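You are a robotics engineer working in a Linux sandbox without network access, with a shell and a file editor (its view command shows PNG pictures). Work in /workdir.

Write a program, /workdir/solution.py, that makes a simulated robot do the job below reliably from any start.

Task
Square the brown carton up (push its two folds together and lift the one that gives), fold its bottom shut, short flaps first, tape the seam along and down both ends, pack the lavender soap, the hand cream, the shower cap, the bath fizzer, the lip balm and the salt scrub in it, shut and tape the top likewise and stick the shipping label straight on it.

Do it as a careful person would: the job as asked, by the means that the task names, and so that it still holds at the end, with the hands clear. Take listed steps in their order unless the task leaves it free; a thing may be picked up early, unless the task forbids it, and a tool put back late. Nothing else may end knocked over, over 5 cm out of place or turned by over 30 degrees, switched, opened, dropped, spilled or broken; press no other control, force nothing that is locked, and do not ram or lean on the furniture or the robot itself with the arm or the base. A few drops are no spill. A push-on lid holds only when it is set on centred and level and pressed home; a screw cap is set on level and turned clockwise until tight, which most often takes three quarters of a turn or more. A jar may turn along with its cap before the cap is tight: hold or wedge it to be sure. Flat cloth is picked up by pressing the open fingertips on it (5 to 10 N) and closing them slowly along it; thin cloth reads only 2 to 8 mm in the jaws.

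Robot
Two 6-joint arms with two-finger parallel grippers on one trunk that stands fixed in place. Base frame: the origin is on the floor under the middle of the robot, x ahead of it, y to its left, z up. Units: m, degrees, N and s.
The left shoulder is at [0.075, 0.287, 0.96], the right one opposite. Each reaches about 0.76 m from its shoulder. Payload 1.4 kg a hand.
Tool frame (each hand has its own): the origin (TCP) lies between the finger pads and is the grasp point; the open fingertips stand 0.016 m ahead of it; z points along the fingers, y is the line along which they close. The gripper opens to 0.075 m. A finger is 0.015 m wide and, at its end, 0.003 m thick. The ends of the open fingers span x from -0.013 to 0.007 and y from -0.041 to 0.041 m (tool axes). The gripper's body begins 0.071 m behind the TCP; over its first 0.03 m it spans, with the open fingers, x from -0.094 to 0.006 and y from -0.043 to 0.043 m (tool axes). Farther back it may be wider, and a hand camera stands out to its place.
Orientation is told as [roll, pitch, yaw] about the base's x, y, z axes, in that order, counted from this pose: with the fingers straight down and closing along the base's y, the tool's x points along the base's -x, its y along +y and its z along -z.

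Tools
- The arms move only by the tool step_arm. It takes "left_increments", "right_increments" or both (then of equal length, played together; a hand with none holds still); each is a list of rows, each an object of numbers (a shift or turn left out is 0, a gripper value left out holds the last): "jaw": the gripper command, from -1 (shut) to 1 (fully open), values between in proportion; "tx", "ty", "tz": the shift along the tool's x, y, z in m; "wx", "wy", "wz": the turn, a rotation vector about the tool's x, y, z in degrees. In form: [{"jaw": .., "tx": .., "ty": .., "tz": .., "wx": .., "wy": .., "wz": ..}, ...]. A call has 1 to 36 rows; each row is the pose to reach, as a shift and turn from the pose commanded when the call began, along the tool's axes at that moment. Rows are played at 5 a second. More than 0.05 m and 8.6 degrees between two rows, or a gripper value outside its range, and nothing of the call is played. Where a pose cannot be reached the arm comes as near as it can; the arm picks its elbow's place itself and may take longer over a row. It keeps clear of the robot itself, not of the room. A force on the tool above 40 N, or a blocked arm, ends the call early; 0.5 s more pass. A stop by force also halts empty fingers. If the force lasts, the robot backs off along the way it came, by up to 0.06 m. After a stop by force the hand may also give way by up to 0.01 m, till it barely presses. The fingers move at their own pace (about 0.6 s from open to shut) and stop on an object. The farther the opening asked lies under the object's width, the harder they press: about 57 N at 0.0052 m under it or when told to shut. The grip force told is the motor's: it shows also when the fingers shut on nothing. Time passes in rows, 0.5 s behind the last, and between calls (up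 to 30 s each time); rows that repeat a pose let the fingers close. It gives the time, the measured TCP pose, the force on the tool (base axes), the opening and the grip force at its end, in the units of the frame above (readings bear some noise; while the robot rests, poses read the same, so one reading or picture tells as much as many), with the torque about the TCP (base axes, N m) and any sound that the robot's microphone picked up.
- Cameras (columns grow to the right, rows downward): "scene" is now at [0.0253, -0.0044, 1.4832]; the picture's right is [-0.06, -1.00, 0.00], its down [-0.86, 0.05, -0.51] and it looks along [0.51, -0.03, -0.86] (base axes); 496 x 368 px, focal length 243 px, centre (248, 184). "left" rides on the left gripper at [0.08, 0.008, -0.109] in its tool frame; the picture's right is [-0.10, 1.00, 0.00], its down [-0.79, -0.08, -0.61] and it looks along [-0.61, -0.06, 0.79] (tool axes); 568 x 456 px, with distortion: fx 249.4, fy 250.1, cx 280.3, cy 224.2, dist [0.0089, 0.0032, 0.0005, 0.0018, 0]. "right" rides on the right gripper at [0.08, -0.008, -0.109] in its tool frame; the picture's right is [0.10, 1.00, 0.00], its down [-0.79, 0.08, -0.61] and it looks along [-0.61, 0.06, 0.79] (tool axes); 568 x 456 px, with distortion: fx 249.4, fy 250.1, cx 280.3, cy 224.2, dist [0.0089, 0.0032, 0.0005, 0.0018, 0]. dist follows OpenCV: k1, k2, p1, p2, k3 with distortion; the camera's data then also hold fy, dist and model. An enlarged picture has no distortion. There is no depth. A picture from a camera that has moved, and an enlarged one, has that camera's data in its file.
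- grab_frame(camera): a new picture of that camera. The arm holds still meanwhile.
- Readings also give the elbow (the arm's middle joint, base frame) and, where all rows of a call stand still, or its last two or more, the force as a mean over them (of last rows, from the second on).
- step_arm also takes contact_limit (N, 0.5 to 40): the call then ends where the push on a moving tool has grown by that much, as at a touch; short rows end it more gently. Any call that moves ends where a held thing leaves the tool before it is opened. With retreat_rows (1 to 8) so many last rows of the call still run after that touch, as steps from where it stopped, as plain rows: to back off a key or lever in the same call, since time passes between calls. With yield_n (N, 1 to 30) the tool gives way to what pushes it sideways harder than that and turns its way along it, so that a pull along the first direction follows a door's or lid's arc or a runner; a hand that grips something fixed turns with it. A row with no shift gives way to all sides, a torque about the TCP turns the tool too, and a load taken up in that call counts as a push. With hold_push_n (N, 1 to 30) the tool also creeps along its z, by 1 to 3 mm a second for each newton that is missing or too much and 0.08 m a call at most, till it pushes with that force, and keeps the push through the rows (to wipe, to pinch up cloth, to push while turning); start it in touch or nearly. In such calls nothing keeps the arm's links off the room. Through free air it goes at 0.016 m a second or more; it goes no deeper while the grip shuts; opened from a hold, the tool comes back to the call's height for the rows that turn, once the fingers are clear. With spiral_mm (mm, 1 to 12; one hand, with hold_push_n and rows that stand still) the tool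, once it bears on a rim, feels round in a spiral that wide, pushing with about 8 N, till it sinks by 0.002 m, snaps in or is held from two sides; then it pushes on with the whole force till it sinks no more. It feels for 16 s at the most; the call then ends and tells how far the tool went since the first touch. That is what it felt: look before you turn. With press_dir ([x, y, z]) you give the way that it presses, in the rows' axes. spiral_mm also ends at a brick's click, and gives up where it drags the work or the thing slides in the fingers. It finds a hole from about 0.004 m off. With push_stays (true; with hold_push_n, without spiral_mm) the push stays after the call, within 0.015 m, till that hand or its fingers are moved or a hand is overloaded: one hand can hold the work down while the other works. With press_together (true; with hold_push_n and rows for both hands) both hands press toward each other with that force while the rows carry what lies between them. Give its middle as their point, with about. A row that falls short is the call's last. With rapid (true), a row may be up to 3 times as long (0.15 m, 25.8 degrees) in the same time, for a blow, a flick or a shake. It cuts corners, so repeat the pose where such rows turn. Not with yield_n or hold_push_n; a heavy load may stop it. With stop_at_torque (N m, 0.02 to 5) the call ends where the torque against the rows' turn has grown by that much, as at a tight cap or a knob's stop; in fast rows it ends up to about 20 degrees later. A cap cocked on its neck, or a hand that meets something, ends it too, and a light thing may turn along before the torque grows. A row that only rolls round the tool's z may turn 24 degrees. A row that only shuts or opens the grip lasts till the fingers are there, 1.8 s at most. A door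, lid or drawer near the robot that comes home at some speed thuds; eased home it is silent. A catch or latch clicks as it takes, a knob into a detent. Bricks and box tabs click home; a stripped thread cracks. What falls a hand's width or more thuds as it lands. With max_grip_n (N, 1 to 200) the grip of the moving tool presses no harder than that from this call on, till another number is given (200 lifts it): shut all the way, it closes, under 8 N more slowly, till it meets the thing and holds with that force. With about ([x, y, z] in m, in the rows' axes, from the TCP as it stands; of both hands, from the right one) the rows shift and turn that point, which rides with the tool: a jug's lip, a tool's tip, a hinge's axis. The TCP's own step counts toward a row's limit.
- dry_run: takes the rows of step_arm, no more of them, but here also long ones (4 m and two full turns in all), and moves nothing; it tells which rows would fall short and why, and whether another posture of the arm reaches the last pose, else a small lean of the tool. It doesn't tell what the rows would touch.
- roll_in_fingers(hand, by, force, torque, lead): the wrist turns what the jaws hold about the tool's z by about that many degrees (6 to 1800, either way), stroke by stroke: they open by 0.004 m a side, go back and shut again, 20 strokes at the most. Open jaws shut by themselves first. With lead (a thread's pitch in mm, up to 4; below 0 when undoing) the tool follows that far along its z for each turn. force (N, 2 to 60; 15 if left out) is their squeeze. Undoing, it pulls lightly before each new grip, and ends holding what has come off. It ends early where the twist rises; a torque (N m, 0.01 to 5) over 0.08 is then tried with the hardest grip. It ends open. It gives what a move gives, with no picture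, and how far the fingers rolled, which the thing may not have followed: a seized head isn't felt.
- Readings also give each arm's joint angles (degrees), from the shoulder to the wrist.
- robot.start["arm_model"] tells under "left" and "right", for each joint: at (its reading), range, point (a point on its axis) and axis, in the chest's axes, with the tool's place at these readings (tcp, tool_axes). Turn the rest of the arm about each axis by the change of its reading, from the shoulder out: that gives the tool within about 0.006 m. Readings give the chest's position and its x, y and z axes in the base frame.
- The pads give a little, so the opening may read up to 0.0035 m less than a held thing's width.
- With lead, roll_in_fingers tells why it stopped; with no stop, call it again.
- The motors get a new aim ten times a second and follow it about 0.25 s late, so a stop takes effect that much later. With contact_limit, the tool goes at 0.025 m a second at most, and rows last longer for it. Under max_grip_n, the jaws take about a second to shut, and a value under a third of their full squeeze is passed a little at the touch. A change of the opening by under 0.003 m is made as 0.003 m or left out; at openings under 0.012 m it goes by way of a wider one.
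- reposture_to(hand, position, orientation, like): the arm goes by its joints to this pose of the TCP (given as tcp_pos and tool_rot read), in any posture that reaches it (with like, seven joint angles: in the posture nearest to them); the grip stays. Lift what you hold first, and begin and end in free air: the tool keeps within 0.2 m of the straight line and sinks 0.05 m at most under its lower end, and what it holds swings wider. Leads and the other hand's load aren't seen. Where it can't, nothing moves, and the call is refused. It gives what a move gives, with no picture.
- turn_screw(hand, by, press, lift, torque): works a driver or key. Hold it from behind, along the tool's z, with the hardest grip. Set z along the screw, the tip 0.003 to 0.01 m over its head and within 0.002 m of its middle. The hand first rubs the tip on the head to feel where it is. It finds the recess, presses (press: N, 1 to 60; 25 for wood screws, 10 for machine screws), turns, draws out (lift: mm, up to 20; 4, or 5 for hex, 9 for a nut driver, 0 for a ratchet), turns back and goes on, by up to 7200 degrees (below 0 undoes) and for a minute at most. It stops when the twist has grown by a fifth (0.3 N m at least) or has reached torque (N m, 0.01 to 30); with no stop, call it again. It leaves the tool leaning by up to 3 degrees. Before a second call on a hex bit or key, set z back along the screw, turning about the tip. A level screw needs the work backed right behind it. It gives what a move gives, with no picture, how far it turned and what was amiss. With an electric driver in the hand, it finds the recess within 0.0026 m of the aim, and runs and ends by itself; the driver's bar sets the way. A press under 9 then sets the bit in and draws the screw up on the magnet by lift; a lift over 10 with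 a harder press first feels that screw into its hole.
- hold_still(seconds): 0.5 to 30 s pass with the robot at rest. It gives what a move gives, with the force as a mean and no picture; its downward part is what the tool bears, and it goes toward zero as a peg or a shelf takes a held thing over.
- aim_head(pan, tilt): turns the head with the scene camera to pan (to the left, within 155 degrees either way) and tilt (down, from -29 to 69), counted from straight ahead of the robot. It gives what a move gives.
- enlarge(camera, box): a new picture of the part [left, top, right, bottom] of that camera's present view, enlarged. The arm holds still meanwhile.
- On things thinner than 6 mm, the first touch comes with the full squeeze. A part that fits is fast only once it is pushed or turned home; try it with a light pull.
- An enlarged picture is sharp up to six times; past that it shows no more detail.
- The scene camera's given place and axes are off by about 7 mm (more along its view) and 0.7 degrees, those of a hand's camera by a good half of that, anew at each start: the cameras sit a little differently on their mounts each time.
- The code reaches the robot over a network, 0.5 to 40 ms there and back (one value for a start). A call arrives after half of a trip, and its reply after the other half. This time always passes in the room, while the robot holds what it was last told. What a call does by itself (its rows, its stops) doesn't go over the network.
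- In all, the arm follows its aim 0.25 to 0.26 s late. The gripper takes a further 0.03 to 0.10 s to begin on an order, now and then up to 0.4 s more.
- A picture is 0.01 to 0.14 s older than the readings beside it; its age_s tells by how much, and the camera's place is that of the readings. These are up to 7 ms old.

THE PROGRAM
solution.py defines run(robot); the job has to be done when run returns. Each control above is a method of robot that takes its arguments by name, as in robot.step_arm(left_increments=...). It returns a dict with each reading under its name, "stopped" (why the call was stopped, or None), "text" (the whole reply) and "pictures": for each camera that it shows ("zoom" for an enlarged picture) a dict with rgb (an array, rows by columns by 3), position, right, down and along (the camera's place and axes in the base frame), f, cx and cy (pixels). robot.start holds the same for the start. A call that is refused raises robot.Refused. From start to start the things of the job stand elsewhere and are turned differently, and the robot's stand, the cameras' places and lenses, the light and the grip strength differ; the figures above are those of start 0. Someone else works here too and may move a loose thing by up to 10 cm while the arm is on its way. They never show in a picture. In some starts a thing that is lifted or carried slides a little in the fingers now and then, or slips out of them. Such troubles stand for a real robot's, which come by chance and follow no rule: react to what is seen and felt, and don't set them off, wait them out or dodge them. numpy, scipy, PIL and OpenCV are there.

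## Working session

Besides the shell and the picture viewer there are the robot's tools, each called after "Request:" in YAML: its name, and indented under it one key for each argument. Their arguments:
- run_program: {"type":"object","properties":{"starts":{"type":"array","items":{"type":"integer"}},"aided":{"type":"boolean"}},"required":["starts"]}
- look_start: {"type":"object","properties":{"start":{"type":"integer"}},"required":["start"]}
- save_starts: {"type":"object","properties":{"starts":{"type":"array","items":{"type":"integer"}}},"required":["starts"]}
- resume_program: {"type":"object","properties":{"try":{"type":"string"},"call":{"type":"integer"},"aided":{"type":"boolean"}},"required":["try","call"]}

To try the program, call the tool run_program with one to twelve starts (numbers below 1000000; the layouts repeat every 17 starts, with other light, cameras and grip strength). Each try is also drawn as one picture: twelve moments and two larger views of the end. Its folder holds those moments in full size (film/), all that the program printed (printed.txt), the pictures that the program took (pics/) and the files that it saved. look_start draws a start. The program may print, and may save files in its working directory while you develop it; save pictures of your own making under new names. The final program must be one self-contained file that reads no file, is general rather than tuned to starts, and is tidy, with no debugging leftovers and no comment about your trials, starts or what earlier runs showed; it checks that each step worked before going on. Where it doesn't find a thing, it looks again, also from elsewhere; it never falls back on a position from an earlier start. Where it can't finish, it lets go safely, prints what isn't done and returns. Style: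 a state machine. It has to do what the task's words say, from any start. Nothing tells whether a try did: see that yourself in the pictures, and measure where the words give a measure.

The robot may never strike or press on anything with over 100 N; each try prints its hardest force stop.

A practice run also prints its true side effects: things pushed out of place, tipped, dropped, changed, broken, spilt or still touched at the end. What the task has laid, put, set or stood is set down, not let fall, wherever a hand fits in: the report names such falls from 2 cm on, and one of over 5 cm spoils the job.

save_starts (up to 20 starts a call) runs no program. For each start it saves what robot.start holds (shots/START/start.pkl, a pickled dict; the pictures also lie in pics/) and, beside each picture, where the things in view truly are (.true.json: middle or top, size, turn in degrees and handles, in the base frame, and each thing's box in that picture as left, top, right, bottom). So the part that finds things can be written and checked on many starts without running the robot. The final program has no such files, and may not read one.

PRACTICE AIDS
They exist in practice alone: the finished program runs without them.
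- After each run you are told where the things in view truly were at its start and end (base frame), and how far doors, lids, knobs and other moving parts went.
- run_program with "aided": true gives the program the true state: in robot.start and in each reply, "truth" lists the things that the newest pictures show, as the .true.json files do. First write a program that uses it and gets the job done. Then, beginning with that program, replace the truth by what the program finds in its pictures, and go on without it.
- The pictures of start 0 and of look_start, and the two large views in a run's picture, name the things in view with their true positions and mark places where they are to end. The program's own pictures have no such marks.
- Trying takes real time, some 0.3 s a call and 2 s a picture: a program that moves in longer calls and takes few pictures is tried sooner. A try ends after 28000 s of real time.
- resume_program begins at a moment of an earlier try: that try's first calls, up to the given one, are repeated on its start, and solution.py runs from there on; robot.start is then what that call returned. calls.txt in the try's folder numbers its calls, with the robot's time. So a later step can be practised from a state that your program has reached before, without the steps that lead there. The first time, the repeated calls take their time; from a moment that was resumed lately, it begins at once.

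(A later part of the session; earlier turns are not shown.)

```bash
cd /workdir/src; cat h_bench.py o_job.py
```

```text
# --------------------------------------------------- the things on the table

class Thing:
    """Something on the table: its shape, its measures x as last seen or as expected, and other guesses at the two.

    While it is lost, it is sought in a range (a middle and a reach, each of x, y and heading) with at least so many looks."""
    spread, sure, lost, looks = (), 0.7, True, 1

    def __init__(self, name, shapes, x, reach):
        self.name, self.shapes, self.shape, self.x, self.range, self.before = name, shapes, shapes[0], V(*x), (V(*x), reach), []

    @property
    def frame(self):
        return self.shape.frames(self.x[None])[0, 0]

    def blocks(self):
        return self.shape.blocks(self.x)

    def guesses(self):
        return [(self.shape, self.x)] + self.before

    def search(self, views, reach, others, tries):
        return self.shape.search(views, self.x, reach, self.spread, others, tries)

    def fall(self, point):
        """Notes that it has fallen from a point, and may lie on any side."""
        self.x, self.lost = np.r_[point[:2], self.x[2:]], True
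        self.range, self.before = (self.x.copy(), (0.2, 0.2, 180)), [(shape, self.x) for shape in self.shapes if shape is not self.shape]


class Gun(Thing):
    def blocks(self):
        return super().blocks() + [block(self.frame, (-0.165, -0.012, -GUN_HALF), (0.012, 0.045, GUN_HALF))]

    def search(self, views, reach, others, tries):
        """Where it may point any way, its roll is sought first."""
        if reach[2] < 180:
            return super().search(views, reach, others, tries)
        x = TAPE_ROLL.search(views, self.x, (*reach[:2], 0), (), others, 2 * tries)
        return self.shape.search(views, x, (0.013, 0.013, 180), (), others, tries)


class Carton(Thing):
    sure = 0.55

    def __init__(self):
        super().__init__('carton', CARTON, (0.4, 0.15, 0, 2, *[0] * 8), (0.18, 0.22, 38))
        self.taped = set()      # the ways in which it stands with tape on top

    way = property(lambda self: CARTON.index(self.shape))
    frame = property(lambda self: flat(*self.x[:3]))
    angle = property(lambda self: self.x[3])
    flaps = property(lambda self: self.x[4:8])
    rim = property(lambda self: RIM if self.way == UPRIGHT else WALL + FLAP)

    @property
    def spread(self):
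        if self.way == LYING:
            return (1, *[1] * 8) if self.angle < 8 else (6, *[3] * 8)
        if self.way in self.taped:
            return (2 * (self.way == STANDING), *[0] * 4, *[2 * (self.way == STANDING)] * 4)
        return {STANDING: (4, *[7] * 4, *[2] * 4), SIDEWAYS: (0, *[0] * 4, *[3] * 4), UPRIGHT: (0, *[7] * 4, *[0] * 4)}[self.way]

    def expect(self, way=None, frame=None, angle=None, flaps=None):
        """Notes what a step should have made of the carton; what it was till then stays a guess."""
        self.before, self.x = self.guesses(), self.x.copy()
        if way is not None:
            if way == UPRIGHT and self.way != UPRIGHT:
                self.x[3:] = SHUT_BELOW
            self.shape = CARTON[way]
        if frame is not None:
            self.x[:3] = spot_of(frame)
        if angle is not None:
            self.x[3] = angle
        for which, deg in (flaps or {}).items():
            self.x[4 + which] = deg

    def search(self, views, reach, others, tries):
        """The walls first; then each upper flap is tried at all angles. One whose way an arm hides stays as it is expected."""
        if self.way not in {STANDING, UPRIGHT} - self.taped:
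            return super().search(views, reach, others, tries)
        spread = V(*self.spread)
        for k in range(4):
            edge = np.linspace(-Y, Y, 7) * HALF[1 - k % 2] + FLAP * Z
            way = np.concatenate([at(flap_frame(self.frame, self.rim, k, deg), edge) for deg in (0, 45, 90)])
            spread[1 + k] *= max(view.shows(way).mean() for view in views) > 0.9
        x = self.shape.search(views, self.x, reach, spread, others, tries)
        for k in [4 + which for which in (RIGHT, LEFT, NEAR, FAR) if spread[1 + which]]:
            angles = np.r_[x[k], np.arange(-9, 96, 3), np.arange(-57, -9, 3) if k % 2 else []]
            rows = np.tile(x, (len(angles), 1))
            rows[:, k] = angles
            x = max(rows, key=lambda y: self.shape.rate(views, y, others)[0] - min(abs(y[k] - self.x[k]) / 3, 12))
        return self.shape.refine(views, x, np.r_[0.002, 0.002, 1, spread / 4], others, 0.002)

    def squared(self, wall):
        """Its frame once it has been pushed square while one long wall is held."""
        return self.frame @ pose(HALF[1] * (1 if wall == LEFT else -1) * V(cos(self.angle), sin(self.angle) - 1, 0))


class Good(Thing):
    """One of the things to pack. Each of its lies is its size along x, y, z and the number of ways in which it then fits a grip across y.

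    A slot is x, y, z in the carton, where it is held ahead of its middle by a tool with a pitch. It bears a squeeze (N)."""

    def __init__(self, name, paint, size, ways, squeeze, ahead, pitch, *slots):
        self.squeeze, self.ahead, self.pitch, self.slots = squeeze, ahead, pitch, V(*slots)
        self.handy = {pitch + more: (more / 35) ** 2 for more in range(-16, 33, 8)}     # pitches to take it with, and their costs
        self.awkward = {other: 0.9 - other / 200 for other in range(-36, pitch - 16, 6)}
        self.fallen, self.laid, (long, wide, high) = False, False, size
        self.lies = [(V(*size), ways), (V(long, high, wide), 2), (V(wide, high, long), 2)][:2 + (wide < long < 0.08)]
        solids = [Solid(-s / 2, s / 2, step=0.004) for s, _ in self.lies]
        if ways > 4:
            solids = [Solid(-V(*size) / 2, V(*size) / 2, True, 0.004, pose(R=spin(0, deg))) for deg in (0, 90)]
        shapes = [Shape([solid], long / 2 + 0.005, paint, partial(propped, TRAY_FLOOR + s[2] / 2)) for solid, (s, _) in zip(solids, self.lies)]
        super().__init__(name, shapes, (0.4, -0.3, 0, 0, 0, 0), (0.22, 0.22, 180))

    size = property(lambda self: self.lies[self.shapes.index(self.shape)][0])
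    ways = property(lambda self: self.lies[self.shapes.index(self.shape)][1])
    spread = property(lambda self: self.fallen * V(0.007, 9, 9 * (self.ways > 2 or self.lies[0][1] <= 4)))
    looks = property(lambda self: 1 + self.fallen)
    pitches = property(lambda self: self.handy if self.laid else self.handy | self.awkward)
    corners = property(lambda self: np.array([[x, y, z] for x in (-1, 1) for y in (-1, 1) for z in (-1, 1)]) * self.size / 2)

    def search(self, views, reach, others, tries):
        """It is taken to lie level, unless it has fallen and that does not fit."""
        reach = *reach[:2], min(reach[2], 180 / self.ways * (self.ways <= 4))
        level = self.shape.search(views, np.r_[self.x[:4], 0, 0], reach, self.spread[:1] / 2, others, tries)
        if not self.fallen or self.shape.rate(views, level, others)[1] > 0.75:
            return level
        return super().search(views, reach, others, tries)

    def fall(self, point):
        self.x[3:], self.fallen, self.laid = 0, True, False
        super().fall(point)

    def lay(self, x):
        """Notes that it is to lie level at x, where a handy grip has room."""
        self.x, self.fallen, self.laid = np.r_[x, -TRAY_FLOOR, 0, 0], False, True


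# The camera has room in the carton only while the fingers are in its far half; at the near end it stays outside, over the flap.
GOODS = [('lavender soap', (270, 0.17), (0.075, 0.048, 0.028), 2, 32, 0.022, 10, (-0.004, -0.028, 0)),
         ('hand cream', (345, 0.15), (0.1, 0.032, 0.03), 2, 21, 0.008, 18, (0.025, 0.034, 0)),
         ('shower cap', (220, 0.22), (0.06, 0.045, 0.026), 2, 21, -0.012, 38, (0.072, -0.028, 0)),
         ('bath fizzer', (18, 0.6), (0.042, 0.042, 0.036), 4, 32, 0, -5, (-0.075, -0.03, 0)),
         ('lip balm', (118, 0.12), (0.04, 0.04, 0.02), 24, 32, 0, 5, (0.008, -0.026, 0.028), (0.008, 0.03, 0.03)),
         ('salt scrub', (177, 0.2), (0.048, 0.048, 0.036), 24, 32, 0, -5, (-0.068, 0.028, 0))]


class Bench(Arms):
    """The arms and eyes with what these have found. The list of things leaves out what is held or packed."""

    def __init__(self, robot):
        super().__init__(robot)
        self.eyes, self.things, self.edge = Eyes(self), [], None
        self.heap = 0.036       # how high the things in the carton may reach
        self.carton, self.goods = Carton(), [Good(*good) for good in GOODS]
        self.gun = Gun('tape gun', [GUN, GUN_OVER], (0.45, 0.5, 0), (0.2, 0.25, 35))
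        self.feeder = Thing('label feeder', [FEEDER], (0.57, 0.3, 0), (0.2, 0.25, 35))
        self.tray = Thing('tray', [TRAY], (0.43, -0.3, 0), (0.18, 0.18, 90))
        self.leaflet = Thing('leaflet', [LEAFLET], (0.76, 0.05, 0), (0.18, 0.2, 20))

    def boxes(self, *but):
        return [b for thing in self.things if thing not in but for b in thing.blocks()]

    def inside_table(self, P):
        """How far points lie within the part of the table that is known to be there."""
        return np.min([P[..., 0] - self.edge[0], self.edge[1] - P[..., 1], P[..., 1] - self.edge[2]], 0)

    def survey(self):
        """Finds all that has not been found yet."""
        for thing in (self.gun, self.feeder, self.carton, self.tray, self.leaflet, *sorted(self.goods, key=lambda good: -good.size.prod())):
            if thing not in self.things:
                if thing in self.goods:
                    thing.range[0][:2] = self.tray.x[:2]
                self.find(thing)
        view, across = self.eyes.head(V(0.3, 0, TABLE), 1), np.linspace(-0.3, 0.4, 60)
        nearest, rightmost, _ = np.min([thing.shape.points(thing.x[None])[0][0].min(0) for thing in self.things], 0)
        xs = np.arange(0.15, max(nearest, 0.15) + 0.01, 0.002)
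        lines = np.stack(np.broadcast_arrays(xs[:, None], across, TABLE), -1)
        seen = view.match(lines, Y, 0.005).mean(1) > 0.5
        self.edge = V(xs[seen].max() if seen.any() else nearest, self.gun.x[1] + 0.075, rightmost)
        log('   edge', self.edge, nearest)  # dev

    def close_up(self, thing, margin=0.035):
        return self.eyes.head(thing.shape.middle(thing.x), thing.shape.size + margin)

    def fit(self, thing, views, reach, tries=1, earlier=()):
        """Sets a thing's measures by the best of its guesses; gives their agreement with the views, or None if too little shows."""
        others = [(t.shape, t.x) for t in self.things if t not in (thing, self.tray, self.leaflet) and not t.lost]
        kept, fits = thing.guesses()[0], [(*shape.rate(views, x, others), shape, x) for shape, x in earlier]
        for k, (thing.shape, thing.x) in enumerate(thing.guesses()):
            x = thing.search(views, reach, others, tries)
            evidence, mean, count = thing.shape.rate(views, x, others)
            fits.append((evidence * (0.93 if k else 1), mean, count, thing.shape, x))
        _, mean, count, *best = max(fits, key=lambda fit: fit[0])
        self.report(thing, fits, views)  # dev
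        if count < 0.1 * thing.shape.count + 10:
            thing.shape, thing.x = kept
            return None
        thing.shape, thing.x = best if mean > 0.6 * thing.sure else kept
        return mean

    def look(self, thing, hand=None, hidden=False):
        """Measures a thing anew, with the head or a hand's camera: near where it should be, and if need be farther off."""
        views = [self.eyes.hand(hand) if hand else self.close_up(thing)]
        guess, mean = (thing.shape, thing.x), self.fit(thing, views, (0.013, 0.013, 6))
        if mean is None and hidden:
            return
        if mean is None or mean < thing.sure:
            near, (thing.shape, thing.x) = (thing.shape, thing.x), guess
            views.append(self.close_up(thing, 0.12))
            if (self.fit(thing, views, (0.11, 0.11, 90 if thing in self.goods else 25), 4, [near]) or 0) < 0.6 * thing.sure:
                raise Trouble(f'the {thing.name} is not seen where it should be')
        thing.before = []

    def confirm(self, thing, hand=None, slack=0.008):
        """Looks whether a thing is still where the arm has gone for it; gives the little that it is off."""
        before = thing.frame
        self.look(thing, hand, hidden=hand is None)
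        if np.any(gap(before, thing.frame) > (slack, 700 * slack)):
            raise Trouble(f'the {thing.name} has moved')
        return thing.frame @ inv(before)

    def still_there(self, thing):
        """Like confirm, where the arms hide so much that the earlier measures are the better ones."""
        x = thing.x
        self.confirm(thing, slack=0.015)
        thing.x = x

    def find(self, thing):
        """Seeks a thing all over its range, first with the head, then with the hands' cameras from elsewhere."""
        (x, reach), views, guesses = thing.range, [], thing.guesses()
        middle, near = V(*x[:2], TABLE), 'left' if x[1] > -0.1 else 'right'
        for k, h in enumerate((None, near, near, OTHER[near])):
            if h:
                bearing = heading(middle - SHOULDER[h]) if k == 1 else -90 * SIDE[h]
                views.append(self.look_from(h, middle, V(cos(bearing), sin(bearing), -2)))
                self.travel(h, PARK[h], ON_TABLE)
            else:
                views.append(self.eyes.head(middle, reach[0] + thing.shape.size))
            (thing.shape, thing.x), *thing.before = [(shape, np.r_[x[:3], y[3:]]) for shape, y in guesses]
            self.fit(thing, views[::-1], reach, 8)
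            thing.before = []
            if (self.fit(thing, views[1:] + [self.close_up(thing)], (0.025, 0.025, 8), 3) or 0) > thing.sure - 0.1 - 0.05 * min(k, 2) and len(views) >= thing.looks:
                self.things += [thing] * (thing not in self.things)
                thing.lost = False
                return
        (thing.shape, thing.x), *thing.before = guesses
        raise Trouble(f'the {thing.name} is not to be found')

    def look_from(self, h, point, sight, distance=0.36):
        """A picture of a point from a hand's camera that looks at it, over the fingers, as nearly along the sight as it can."""
        spot = at(self.eyes.mount[h], distance * V(0, -sin(18), cos(18)))
        options = [[pose(point - R @ spot, R)] for R in POSTURES]
        cost = 2 - 2 * POSTURES @ unit(spot - self.eyes.mount[h][:3, 3]) @ unit(sight)
        best = choose(self, h, options, [ON_TABLE + self.carton.blocks()], other=self.body(OTHER[h]), cost=cost, hand=hand_balls(self.width(h)))
        self.travel(h, options[best][0], ON_TABLE)
        return self.eyes.hand(h)

    def take(self, h, thing, load, home):
        """Notes that a hand holds a thing, and with which pose of the tool it can be set down."""
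        self.things = [other for other in self.things if other is not thing]
        self.load[h], load.thing, load.width, load.home = load, thing, self.width(h), home

    def lose(self, h):
        thing, point = self.load[h].thing, at(self.tcp(h), self.load[h].middle)
        super().lose(h)
        if thing:
            thing.fall(point)
            self.things.append(thing)

    def in_carton(self, good):
        """Whether a good is seen in the carton, or has fallen at its opening and is nowhere to be seen round it."""
        return np.all(np.abs(at(inv(self.carton.frame), good.frame[:3, 3])[:2]) < HALF + 0.03 * good.lost)

    def stow(self, good, height):
        """Notes that a good is in the carton and may reach to a height over its floor."""
        self.things = [thing for thing in self.things if thing is not good]
        self.goods.remove(good)
        self.heap = np.clip(height, self.heap, 0.08)

    def put_back(self, h):
        """Sets down what a hand holds."""
        T, thing = self.load[h].home, self.load[h].thing
        self.travel(h, shifted(T, 0.06 * Z))
        self.follow({h: [shifted(T, up * Z) for up in (0.022, 0.008)]}, v=0.05)
        self.load[h], self.bias[h] = EMPTY, np.zeros(6)
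        self.move({h: T}, v=0.03, rest=1)
        self.things.append(thing)
        self.grip(h, self.width(h) + 0.025)
        self.move({h: shifted(T, 0.07 * Z)}, v=0.08)

    def let_go(self, h):
        """Frees a hand: it sets down what it holds, opens and backs off."""
        if self.load[h].mass and self.load[h].home is None:
            self.touch(h, -0.2 * Z, 6, 0.007)
            self.lose(h)
        self.relax(h)
        if self.load[h] is EMPTY and self.last[h + '_finger_force'] > 3 and self.width(h) > 0.0015:
            self.grip(h, self.width(h) + 0.015)
        for margin in (0.03, 0.005):
            P, r = self.body(h)
            if clearance(P[None], r, self.boxes())[0] < margin:
                self.back_off(h)
        if self.load[h].thing:
            self.put_back(h)

    def back_off(self, h):
        """Draws a hand back and up, the way that is most open."""
        T, hand = self.aim[h], np.r_[hand_balls(self.width(h)), self.load[h].balls]
        ways = [unit(up * Z - T[:3, 2] + 0.7 * side) for up in (0, 0.7, 2, 6) for side in (0 * X, -X, X, -Y, Y)]
        options = [[shifted(T, d * way) for d in (0.02, 0.06)] for way in ways]
        self.move({h: options[choose(self, h, options, [self.carton.blocks()], other=self.body(OTHER[h]), hand=hand)]}, v=0.06)

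    def park(self, h):
        self.travel(h, PARK[h])

    def review(self, thing):
        if not thing.lost:
            with suppress(Trouble):
                return self.look(thing)
            if thing in self.goods:
                thing.fall(thing.x)
        self.find(thing)

    def stand_back(self, *hands):
        for h in hands:
            self.travel(h, ASIDE[h])


# ----------------------------------------------------------------- the job

class Job:
    """A state machine. Each state does one step and checks it; the next one follows from what is seen and what has been done."""

    STEPS = {'calibrate': 'measuring the cameras and arms', 'survey': 'finding the things', 'lay_out': 'making room round the carton',
             'square': 'squaring the carton up', 'overbend': 'bending its walls square', 'stand': 'standing it on end',
             'ready_gun': 'laying the tape gun ready', 'near_flap': 'folding the first short flap', 'far_flap': 'folding the second short flap',
             'right_flap': 'folding the first long flap', 'left_flap': 'folding the second long flap', 'tape': 'taping the seam',
             'tip_over': 'tipping the carton over', 'set_upright': 'setting it upright',
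             'bring_back': 'bringing the carton back within reach', 'make_room': 'making room beside the carton',
             'pack': 'packing', 'peel': 'peeling the label off its feeder', 'label': 'laying the label on', 'rub': 'rubbing it down',
             'tidy': 'putting the tape gun back'}
    TRIES = 4

    def __init__(self, g):
        self.g, self.done, self.failures = g, set(), Counter()
        self.retry = 0          # how often the present step has failed
        self.gun_home, self.gun_spot, self.label_axes, self.slides = None, None, None, Counter()

    def state(self):
        g, carton, done = self.g, self.g.carton, self.done
        top = carton.way == UPRIGHT
        wanted = {'calibrate': 'calibrate' not in done, 'survey': 'survey' not in done}
        if carton.way == LYING:
            wanted |= {'lay_out': 'lay_out' not in done, 'square': carton.angle < 25, 'overbend': carton.angle < 68, 'stand': True}
        wanted |= {'ready_gun': UPRIGHT not in carton.taped and not gun_lies_at(g, self.gun_spot), 'tip_over': carton.way == STANDING and carton.taped,
                   'set_upright': carton.way == SIDEWAYS}
        if top and g.goods:
            wanted |= {'make_room': self.slides[g.goods[0].name] < 2 and hemmed_in(g, g.goods[0]), 'pack': True}
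        if carton.way not in carton.taped:
            wanted |= {name: (name, top) not in done for name in ('near_flap', 'far_flap')}
            wanted |= {'bring_back': self.slides[carton.way] < 2 and carton.flaps[LEFT] < 60 and out_of_reach(carton)}
            wanted |= {name: (name, top) not in done for name in ('right_flap', 'left_flap', 'tape')}
        wanted |= {'peel': 'peel' not in done, 'label': g.load['left'] is not EMPTY, 'rub': 'rub' not in done, 'tidy': 'tidy' not in done}
        return next((name for name, needed in wanted.items() if needed), None)

    def run(self):
        while state := self.state():
            self.g.enter(self, state)  # dev
            occasion = state, self.g.carton.way == UPRIGHT, len(self.g.goods)
            self.retry = self.failures[occasion]
            try:
                getattr(self, state)()
            except (Trouble, self.g.robot.Refused) as trouble:
                print(f'Trouble with {self.STEPS[state]}: {trouble}')
                log('TROUBLE', state, trouble); self.g.show()  # dev
                self.failures[occasion] += 1
                if self.g.strict: return  # dev
                self.recover()
                if self.failures[occasion] >= self.TRIES:
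                    print(f'Not done: {self.STEPS[state]}, and all that comes after it.')
                    return
        print('The job is done.')

    def attempt(self, step, subject):
        for _ in range(2):
            try:
                return step(subject)
            except (Trouble, self.g.robot.Refused) as trouble:
                print(f'Trouble while starting afresh: {trouble}')
                log('TROUBLE recover', step.__name__, trouble)  # dev

    def recover(self):
        """Lets go, takes the hands out of the way and looks at everything anew."""
        g = self.g
        for step, h in ((g.let_go, 'left'), (g.let_go, 'right'), (g.park, 'right'), (g.park, 'left')):
            self.attempt(step, h)
        for thing in sorted(g.things, key=lambda thing: thing.lost):
            self.attempt(g.review, thing)

    def see_carton(self):
        self.g.stand_back(*HANDS)
        self.g.look(self.g.carton)
        return self.g.carton

    def calibrate(self):
        self.g.eyes.calibrate()
        self.done.add('calibrate')

    def survey(self):
        self.g.survey()
        self.gun_home = self.g.gun.x
        self.done.add('survey')

    def lay_out(self):
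        g = self.g
        goal, cost = squaring_place(g)
        log('   lay out', g.carton.x[:3], best_shift(g), '->', goal, cost)  # dev
        if self.slides[LYING] >= 6 or best_shift(g)[1] < squaring_cost(g, goal[None])[0] + 0.25 * (1 + self.slides[LYING]):
            self.done.add('lay_out')
            return
        slide_flat(g, flat(*goal[:3]))
        self.slides[LYING] += 1
        g.look(g.carton)

    def square(self):
        g = self.g
        push_folds(g, best_shift(g)[0], min(1.45, 1.15 + 0.15 * self.retry))
        g.look(g.carton)
        if g.carton.angle < 25:
            raise Trouble('the carton has not opened')

    def overbend(self):
        overbend(self.g)
        if self.see_carton().angle < 68:
            raise Trouble('the carton has sprung back too far')

    def stand(self):
        stand_up(self.g, 'right', STANDING, closing_place(self.g, WALL + FLAP) @ pose(HALF[1] * cos(self.g.carton.angle) * X))
        if self.see_carton().way != STANDING:
            raise Trouble('the carton does not stand')

    def ready_gun(self):
        self.gun_spot = gun_place(self.g, self.gun_home)
        move_gun(self.g, self.gun_spot)

    def folded(self, state, which, least):
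        carton = self.see_carton()
        if carton.flaps[which] < least:
            raise Trouble('the flap has sprung back')
        self.done.add((state, carton.way == UPRIGHT))

    def near_flap(self):
        crease_short(self.g, NEAR, closing_place(self.g, self.g.carton.rim), 3 * self.retry)
        self.folded('near_flap', NEAR, 45)

    def far_flap(self):
        crease_short(self.g, FAR, closing_place(self.g, self.g.carton.rim), 3 * self.retry)
        self.folded('far_flap', FAR, 55)

    def bring_back(self):
        self.slides[self.g.carton.way] += 1
        move_carton(self.g, closing_place(self.g, self.g.carton.rim))
        self.see_carton()

    def right_flap(self):
        if self.g.carton.flaps[RIGHT] < 15:
            crease_first_long(self.g)
        self.folded('right_flap', RIGHT, 15)

    def left_flap(self):
        if self.g.carton.flaps[LEFT] < 15:
            crease_second_long(self.g)
        self.folded('left_flap', LEFT, 15)

    def tape(self):
        g, carton, hand = self.g, self.g.carton, np.r_[hand_balls(0.02), gun_load(TO_TAPE).balls]
        shut_long(g, swept('left', [gun_pose(carton.frame, x, carton.rim + z, 0) for x, z in ((-0.145, -LEG), (-0.125, 0.02), (-0.075, 0.015))], hand))
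        whole = tape(g, LEG + 0.01 * self.retry)
        lift_off(g, 'right')
        g.stand_back('right')
        g.put_back('left')
        carton.taped.add(carton.way)
        self.see_carton()
        if not (whole or self.retry >= 2) or not tape_holds(g):
            carton.taped.remove(carton.way)
            raise Trouble('the tape does not hold the seam shut')

    def tip_over(self):
        g = self.g
        goal = tipping_place(g)
        if g.carton.x[2] > 30 and min(clasps(g, h, g.carton.frame, goal, 0, 4)[1] for h in HANDS) < 0.3:
            turn_right(g, g.carton.x[2] - 22)
            self.see_carton()
        for tilt in (0, 0, 90):
            if tilt or np.any(gap(g.carton.frame, goal) > (0.02, 6)):
                carry(g, goal, tilt)
                self.see_carton()
        if g.carton.way == STANDING:
            raise Trouble('the carton has not tipped over')

    def set_upright(self):
        stand_up(self.g, 'left', UPRIGHT, packing_place(self.g))
        if self.see_carton().way != UPRIGHT:
            raise Trouble('the carton does not stand')

    def make_room(self):
        self.slides[self.g.goods[0].name] += 1
        move_carton(self.g, packing_place(self.g))
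        self.see_carton()

    def pack(self):
        g, good = self.g, self.g.goods[0]
        if g.in_carton(good):
            print(f'The {good.name} has fallen into the carton{", as far as can be told" * good.lost}.')
            g.stow(good, good.size.max())
        elif good.lost:
            g.find(good)
        else:
            pack(g, good)
        if not g.goods:
            self.see_carton()

    def peel(self):
        g = self.g
        if g.load['left'] is EMPTY:
            self.label_axes = label_grip(g)
            peel_label(g, self.label_axes)
        g.travel('left', laying_way(g, self.label_axes)[0])
        if find_label(g, g.feeder.frame @ ON_FEEDER, (0.013, 0.013, 6)) is not None:
            g.load['left'], g.feeder.shape = EMPTY, FEEDER
            raise Trouble('the label is still on its feeder')
        self.done.add('peel')

    def label(self):
        lay_label(self.g, self.label_axes)

    def see_label(self):
        L = find_label(self.g, self.see_carton().frame @ ON_CARTON, (0.04, 0.04, 20))
        if L is None:
            raise Trouble('the label is not seen on the carton')
        return L

    def rub(self):
        rub_label(self.g, self.see_label())
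        askew = gap(self.see_label(), self.g.carton.frame)[1]
        if askew > 5:
            print(f'Not done: the label is {askew:.0f} degrees askew.')
        self.done.add('rub')

    def tidy(self):
        move_gun(self.g, self.gun_home)
        for h in HANDS:
            self.g.park(h)
        self.done.add('tidy')
```

```bash
cd /workdir/src; cat j_flaps.py
```

```text
# ------------------------------------------------------- folding the flaps

def off_flap(g, h, T):
    """The pose over a flap from which the open fingers can go round it to T."""
    ends = [shifted(about(T, tip_of(T), T[:3, 1], deg), 0.04 * unit(Z - T[2, 1] * T[:3, 1])) for deg in range(-30, 31, 5)]
    return ends[choose(g, h, [[blend(T, E, 0.5), E] for E in ends], width=0.035, other=g.body(OTHER[h]), cost=np.abs(np.linspace(-0.3, 0.3, 13)))]


def pinch(g, h, which, slide, keep_clear):
    """Takes hold of a long flap, in a way that still suits after a slide of the carton."""
    lean = g.carton.flaps[which] * (abs(g.carton.flaps[which]) > 15)
    F = flap_frame(g.carton.squared(which), g.carton.rim, which, lean)
    keys = [(x, slope, flip) for x in np.arange(-0.085, 0.04, 0.015) for slope in range(-50, 51, 5) for flip in (90, -90)]
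    holds = np.array([F @ tip([CARD / 2, x, FLAP - 0.025], spin(1, lean / 4) @ spin(0, slope) @ spin(2, flip) @ DOWN) for x, slope, flip in keys])
    (Q, room), opposite = ik(h, holds), g.carton.blocks()[4 + (which + 2) % 4]
    cost = 2 * lack(room, 12) + lack(clearance(*balls(h, Q, hand_balls(0.035)), [opposite]), 0.008)
    cost += [(x / 0.25) ** 2 + (slope / 120) ** 2 for x, slope, _ in keys]
    best = choose(g, h, (slide @ holds)[:, None], width=0.01, other=keep_clear, cost=cost)
    log('   pinch', keys[best])  # dev
    above = off_flap(g, h, holds[best])
    g.travel(h, above, width=0.035)
    moved = g.confirm(g.carton, slack=0.012)
    g.follow({h: [moved @ above, moved @ holds[best]]}, v=0.05)
    g.grip(h, 0)
    g.show('pinch', [h])  # dev
    if not 0.0015 < g.width(h) < 0.007:
        raise Trouble('the flap is not between the fingers')
    g.relax(h)
    g.push[h] = -3 * Z


def release(g, h):
    """Lets go of a pinched flap and draws the fingers off it."""
    g.relax(h)
    g.grip(h, 0.035)
    g.move({h: off_flap(g, h, g.aim[h])}, v=0.08)


def drag(g, h, slide):
    """Slides the carton by the flap that a hand pinches."""
    g.push[h] = np.zeros(3)
    g.carton.expect(frame=slide @ g.carton.frame)
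    g.follow({h: [blend(pose(), slide, s) @ g.aim[h] for s in (0.25, 0.5, 0.75, 1, 1)]}, v=0.05, w=20, most=5)
    g.relax(h)


def move_carton(g, goal):
    """Slides the open carton to the goal by its left flap, with the hand toward which that points."""
    h, slide = 'left' if g.carton.flaps[LEFT] <= 15 else 'right', goal @ inv(g.carton.frame)
    g.stand_back(OTHER[h])
    pinch(g, h, LEFT, slide, g.body(OTHER[h]))
    drag(g, h, slide)
    g.show('dragged', [h]); g.snap(goal[:3, 3], 2)  # dev
    release(g, h)


def splay(g, h, which):
    """Bends a long flap outward, so that the short flaps can pass it."""
    F = flap_frame(g.carton.squared(which), g.carton.rim, which, 0)
    pinch(g, h, which, about(pose(), F[:3, 3], F[:3, 1], 24), g.body(OTHER[h]))
    g.push[h] = np.zeros(3)
    for T in [about(g.aim[h], F[:3, 3], F[:3, 1], deg) for deg in (12, 24, 24, 6)]:
        g.follow({h: T}, hold=[OTHER[h]], most=8)
        g.show('splay', F=g.carton.frame); g.snap(F[:3, 3])  # dev
    release(g, h)


SHORT = {-22: 0, -12: 0, -3: 1, 5: 4, 13: 5, 22: 5, 32: 5, 45: 4, 60: 3, 75: 3, 90: 3, 105: 3, 119: 3, 131: 3}   # a short flap's angles and forces


def short_path(g, h, which, S, other=None):
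    """Tool poses and openings with which the fingertips bend a short flap well past square, and poses for the way back.

    While nothing else keeps the carton square, the tips start apart: they turn the skewed end wall square, but no farther,
    before the flap's corners can catch on the long flaps."""
    carton, steps = g.carton, V(*SHORT)
    rim, opposite = carton.rim, min(carton.flaps[(which + 2) % 4], 62)
    steps[0] -= max(0, 90 - carton.angle)
    widths = 0.032 * (steps < 50) * (carton.way == STANDING and opposite < 45)
    frames = [flap_frame(S, rim, which, a) for a in steps]
    points = [at(F, [0.005, np.interp(a, (65, 110), (-0.038, 0)), np.interp(a, (75, 105), (0.057, 0.054))]) for a, F in zip(steps, frames)]
    holder = [] if other else [block(S @ flat(0, 0, 90 * which, 0), (-0.11, -0.3, rim + 0.1), (0.02, -0.03, rim + 0.35))]
    scenes = [carton_blocks(S, rim, np.roll((max(a, -10) + (20 if a < 50 else 5), 0, opposite, 0), which)) + holder for a in steps]

    def off_face(k, R):
        y = R[:, :, 1] @ frames[max(k, 2)][:3, :3]
        return (widths[k] > 0) * ((y[:, 0] / 0.2) ** 2 + (np.maximum(np.abs(y[:, 2]) - 0.35, 0) / 0.1) ** 2)

    path = trace(g, h, points, scenes, other, widths, off_face)
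    for k in np.flatnonzero(widths):
        y, n = path[k][:3, 1], spin(2, -4) @ frames[max(k, 2)][:3, 0]
        path[k] = about(path[k], points[k], np.cross(n, y), np.degrees(np.arcsin(y @ n)))
    return path, widths, [shifted(T, (points[-1] - p) * (1, 1, 0)) for T, p in zip(path[11:5:-1], points[11:5:-1])]


def crease_short(g, which, goal, doubt):
    """One hand holds a long flap, and by it slides the carton to the goal; the other bends a short flap so far that it stays half shut."""
    carton, (h, holder, wall) = g.carton, ('left', 'right', RIGHT) if which == FAR else ('right', 'left', LEFT)
    slide, in_the_way = goal @ inv(carton.squared(wall)), carton.flaps[(wall + 2) % 4] + doubt > 2
    pinch(g, holder, wall, slide, swept(h, short_path(g, h, which, goal)[0][1::2], hand_balls(0.02)))
    if np.any(gap(goal, carton.squared(wall)) > (0.015, 5)):
        drag(g, holder, slide)
        g.push[holder] = -3 * Z
        g.look(carton)
    if in_the_way:
        splay(g, h, (wall + 2) % 4)
    S = carton.squared(wall)
    path, widths, back = short_path(g, h, which, S, g.body(holder))
    check(h, path[:8], width=widths[0], other=g.body(holder))  # dev
    g.travel(h, path[0], width=widths[0])
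    g.settle(h)
    carton.expect(frame=S, angle=90 if carton.way == UPRIGHT else 88, flaps={which: 67})
    for k, (deg, force) in list(enumerate(SHORT.items()))[1:]:
        if widths[k] < widths[k - 1]:
            g.grip(h, 0)
        inward = -flap_frame(S, carton.rim, which, deg)[:3, 0]
        g.drag[h] = force * inward
        g.follow({h: path[k]}, hold=[holder], most=6)
        if deg in (13, 45, 60, 75, 105, 131): g.show(deg, F=S)  # dev
        if deg in (32, 131): g.snap(at(S, Z * carton.rim))  # dev
        if inward @ g.error(h) > 0.021 or np.linalg.norm(g.error(h)) > 0.035:
            g.relax(*HANDS)
            g.move({h: path[k - 1::-1]}, v=0.08)
            raise Trouble('the flap is caught')
    g.relax(*HANDS)
    g.move({h: back}, v=0.1)
    g.stand_back(h)
    release(g, holder)


def bar(S, rim, up=0.0, lean=8, y=0.022):
    """The left tool with the slanting edge of its shut fingers lying along the seam."""
    R = S[:3, :3] @ spin(0, -lean) @ axes([cos(50), 0, -sin(50)], x=Z)
    return tip(at(S, [0.058, y, rim + up]), R)


NOTCH = V(-0.03, 0, -0.016)   # on the slanting edge of the shut fingers
SWING = {3: 9, 8: 18, 16: 18, 24: 15, 33: 11, 42: 8, 52: 6, 64: 5, 75: 5, 86: 5}   # a long flap's angles, and the force at each


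def edge_path(S, rim, which, x, start, azimuth, lean):
    """Tool poses that come down on a long flap's edge with the fingers' slanting edge and swing it shut."""
    R, path = spin(2, azimuth) @ spin(0, lean) @ axes([-cos(48), 0, -sin(48)], x=Z), []
    for a in (start, start / 2, *SWING):
        edge = at(flap_frame(S, rim, which, a), [CARD / 2, x if which == RIGHT else -x, FLAP + 0.001])
        path.append(pose(edge, flap_frame(S, rim, which, min(a + 15, max(-10, a - 80)))[:3, :3] @ R) @ pose(-NOTCH))
    return [shifted(path[0], 0.035 * Z), shifted(path[0], 0.008 * Z)] + path


def plan_edge(g, h, which, places, other, angles):
    S, rim, start = g.carton.frame, g.carton.rim, min(g.carton.flaps[which], 3)
    keys = [(x, az, lean) for x in places for az in range(-60, 61, 5) for lean in range(-30, 31, 10)]
    options = [edge_path(S, rim, which, x, start, az, lean) for x, az, lean in keys]
    cost = V(*[(az / 150) ** 2 + (lean / 80) ** 2 for _, az, lean in keys])
    return options[choose(g, h, [P[:4] + P[6:11] for P in options], [carton_blocks(S, rim, angles)], other=other, cost=cost)]


def crease_long(g, h, path, midway=lambda: None):
    """Bends a long flap flat and lets it come back. The force is steep, so that the light carton neither slides nor tips,
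    and small until the flap leans inward."""
    g.follow({h: path[1]}, v=0.06)
    g.settle(h)
    for T, (deg, force) in zip(path[2:], [(0, 3.5), (0, 5), *SWING.items()]):
        g.push[h] = -force * Z
        g.move({h: T}, v=0.05)
        if deg < 24: g.show(deg, [h], F=g.carton.frame)  # dev
        if np.linalg.norm(g.error(h)) > 0.03:
            lift_off(g, h)
            raise Trouble('the flap does not follow the fingers')
        if deg == 52:
            midway()
        if deg in (24, 52, 86): g.show(deg, F=g.carton.frame)  # dev
        if deg in (52, 86): g.snap(tip_of(T))  # dev
    g.push[h] = np.zeros(3)
    g.move({h: path[-2:7:-1] + [shifted(path[8], Z * up) for up in (0.01, 0.04)]}, v=0.06)


def face_arc(S, rim, which, x, start, reach=0.054):
    """The way of a fingertip that presses a creased long flap flat."""
    along = x if which == RIGHT else -x
    return np.array([at(flap_frame(S, rim, which, a), [0.006, along, reach]) for a in np.linspace(start - 16, 90, 7)])


def crease_first_long(g):
    """The left fingers hold both short flaps down till the right long flap is over them."""
    S, rim = g.carton.frame, g.carton.rim
    path = plan_edge(g, 'right', RIGHT, (0.05, 0.065, 0.08), swept('left', [bar(S, rim, up) for up in (-0.008, 0.01)], hand_balls(0)), [None] * 4)
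    g.travel('right', path[0], width=0)
    g.travel('left', bar(S, rim, 0.05, 10, 0.015), width=0)
    g.still_there(g.carton)
    g.follow({'left': [bar(S, rim, 0.03, 8, 0.018), bar(S, rim, 0.01), bar(S, rim, -0.008)]}, v=0.05)
    g.show('bar', F=S); g.snap(at(S, Z * rim))  # dev
    g.carton.expect(flaps={FAR: 80, NEAR: 80, RIGHT: 32})

    def leave():
        options = [[shifted(bar(S, rim, up, 8 + lean * up / 0.12, 0.022 + y * (up / 0.12) ** 2), -back * up * S[:3, 0]) for up in (0.01, 0.04, 0.08, 0.12)]
                   for lean in (10, 20, 30, 40) for y in (0.02, 0.04, 0.06) for back in (0, 0.25, 0.5)]
        g.move({'left': options[choose(g, 'left', options, [carton_blocks(S, rim, (None, 0, None, 52))], other=g.body('right'))]}, v=0.08)
        g.stand_back('left')

    crease_long(g, 'right', path, leave)


def crease_second_long(g):
    path = plan_edge(g, 'left', LEFT, (-0.04, 0, 0.04), g.body('right'), [None, None, None, g.carton.flaps[RIGHT]])
    g.travel('left', path[0], width=0)
    g.still_there(g.carton)
    g.carton.expect(flaps={LEFT: 42})
    crease_long(g, 'left', path)


def shut_long(g, keep_clear):
    """Presses both long flaps flat and leaves the right hand on them, with a finger on each."""
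    S, rim, start = g.carton.frame, g.carton.rim, np.clip(g.carton.flaps, 25, 60)
    turns = [S[:3, :3] @ spin(2, across) @ spin(1, lean) @ DOWN for across in range(30, 51, 5) for lean in range(-60, -29, 5)]
    widths, arc = [0.042 / abs(R[:, 1] @ S[:3, 1]) for R in turns], face_arc(S, rim, RIGHT, 0.08, start[RIGHT]) + 0.004 * Z
    options = [[tip(p + R[:, 1] * np.sign(R[:, 1] @ S[:3, 1]) * (width + 0.003) / 2, R) for p in arc] for R, width in zip(turns, widths)]
    best = choose(g, 'right', options, [[block(S, (-0.115, -0.08, 0), (0.115, 0.08, rim))]], 0.06, keep_clear,
                  V(*[R[2, 2] / 3 for R in turns]))
    scenes = [carton_blocks(S, rim, (None, a + 8, None, start[RIGHT])) for a in np.linspace(start[LEFT], 90, 7)]
    paths = {'right': options[best]}
    paths['left'] = trace(g, 'left', face_arc(S, rim, LEFT, -0.05, start[LEFT]), scenes, swept('right', options[best][-1:], hand_balls(widths[best])))
    for h, which, width, force in (('left', LEFT, 0, 9), ('right', RIGHT, widths[best], 19)):
        g.travel(h, paths[h][0], width=width)
        if h == 'left':
            g.still_there(g.carton)
        g.settle(h)
        g.move({h: paths[h][1:]}, v=0.05)
        g.push[h] = -force * Z
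        g.follow({h: paths[h][-1:] * 2})
        g.carton.x[4 + which] = 90
        g.show('shut', F=S); g.snap(at(S, Z * rim))  # dev
    g.relax('left')
    g.carton.x[4:8] = 90
    g.back_off('left')
    g.follow({'right': paths['right'][-1:] * 2})
    g.stand_back('left')
    g.look(g.carton)
    g.carton.x[4:8] = 90
```

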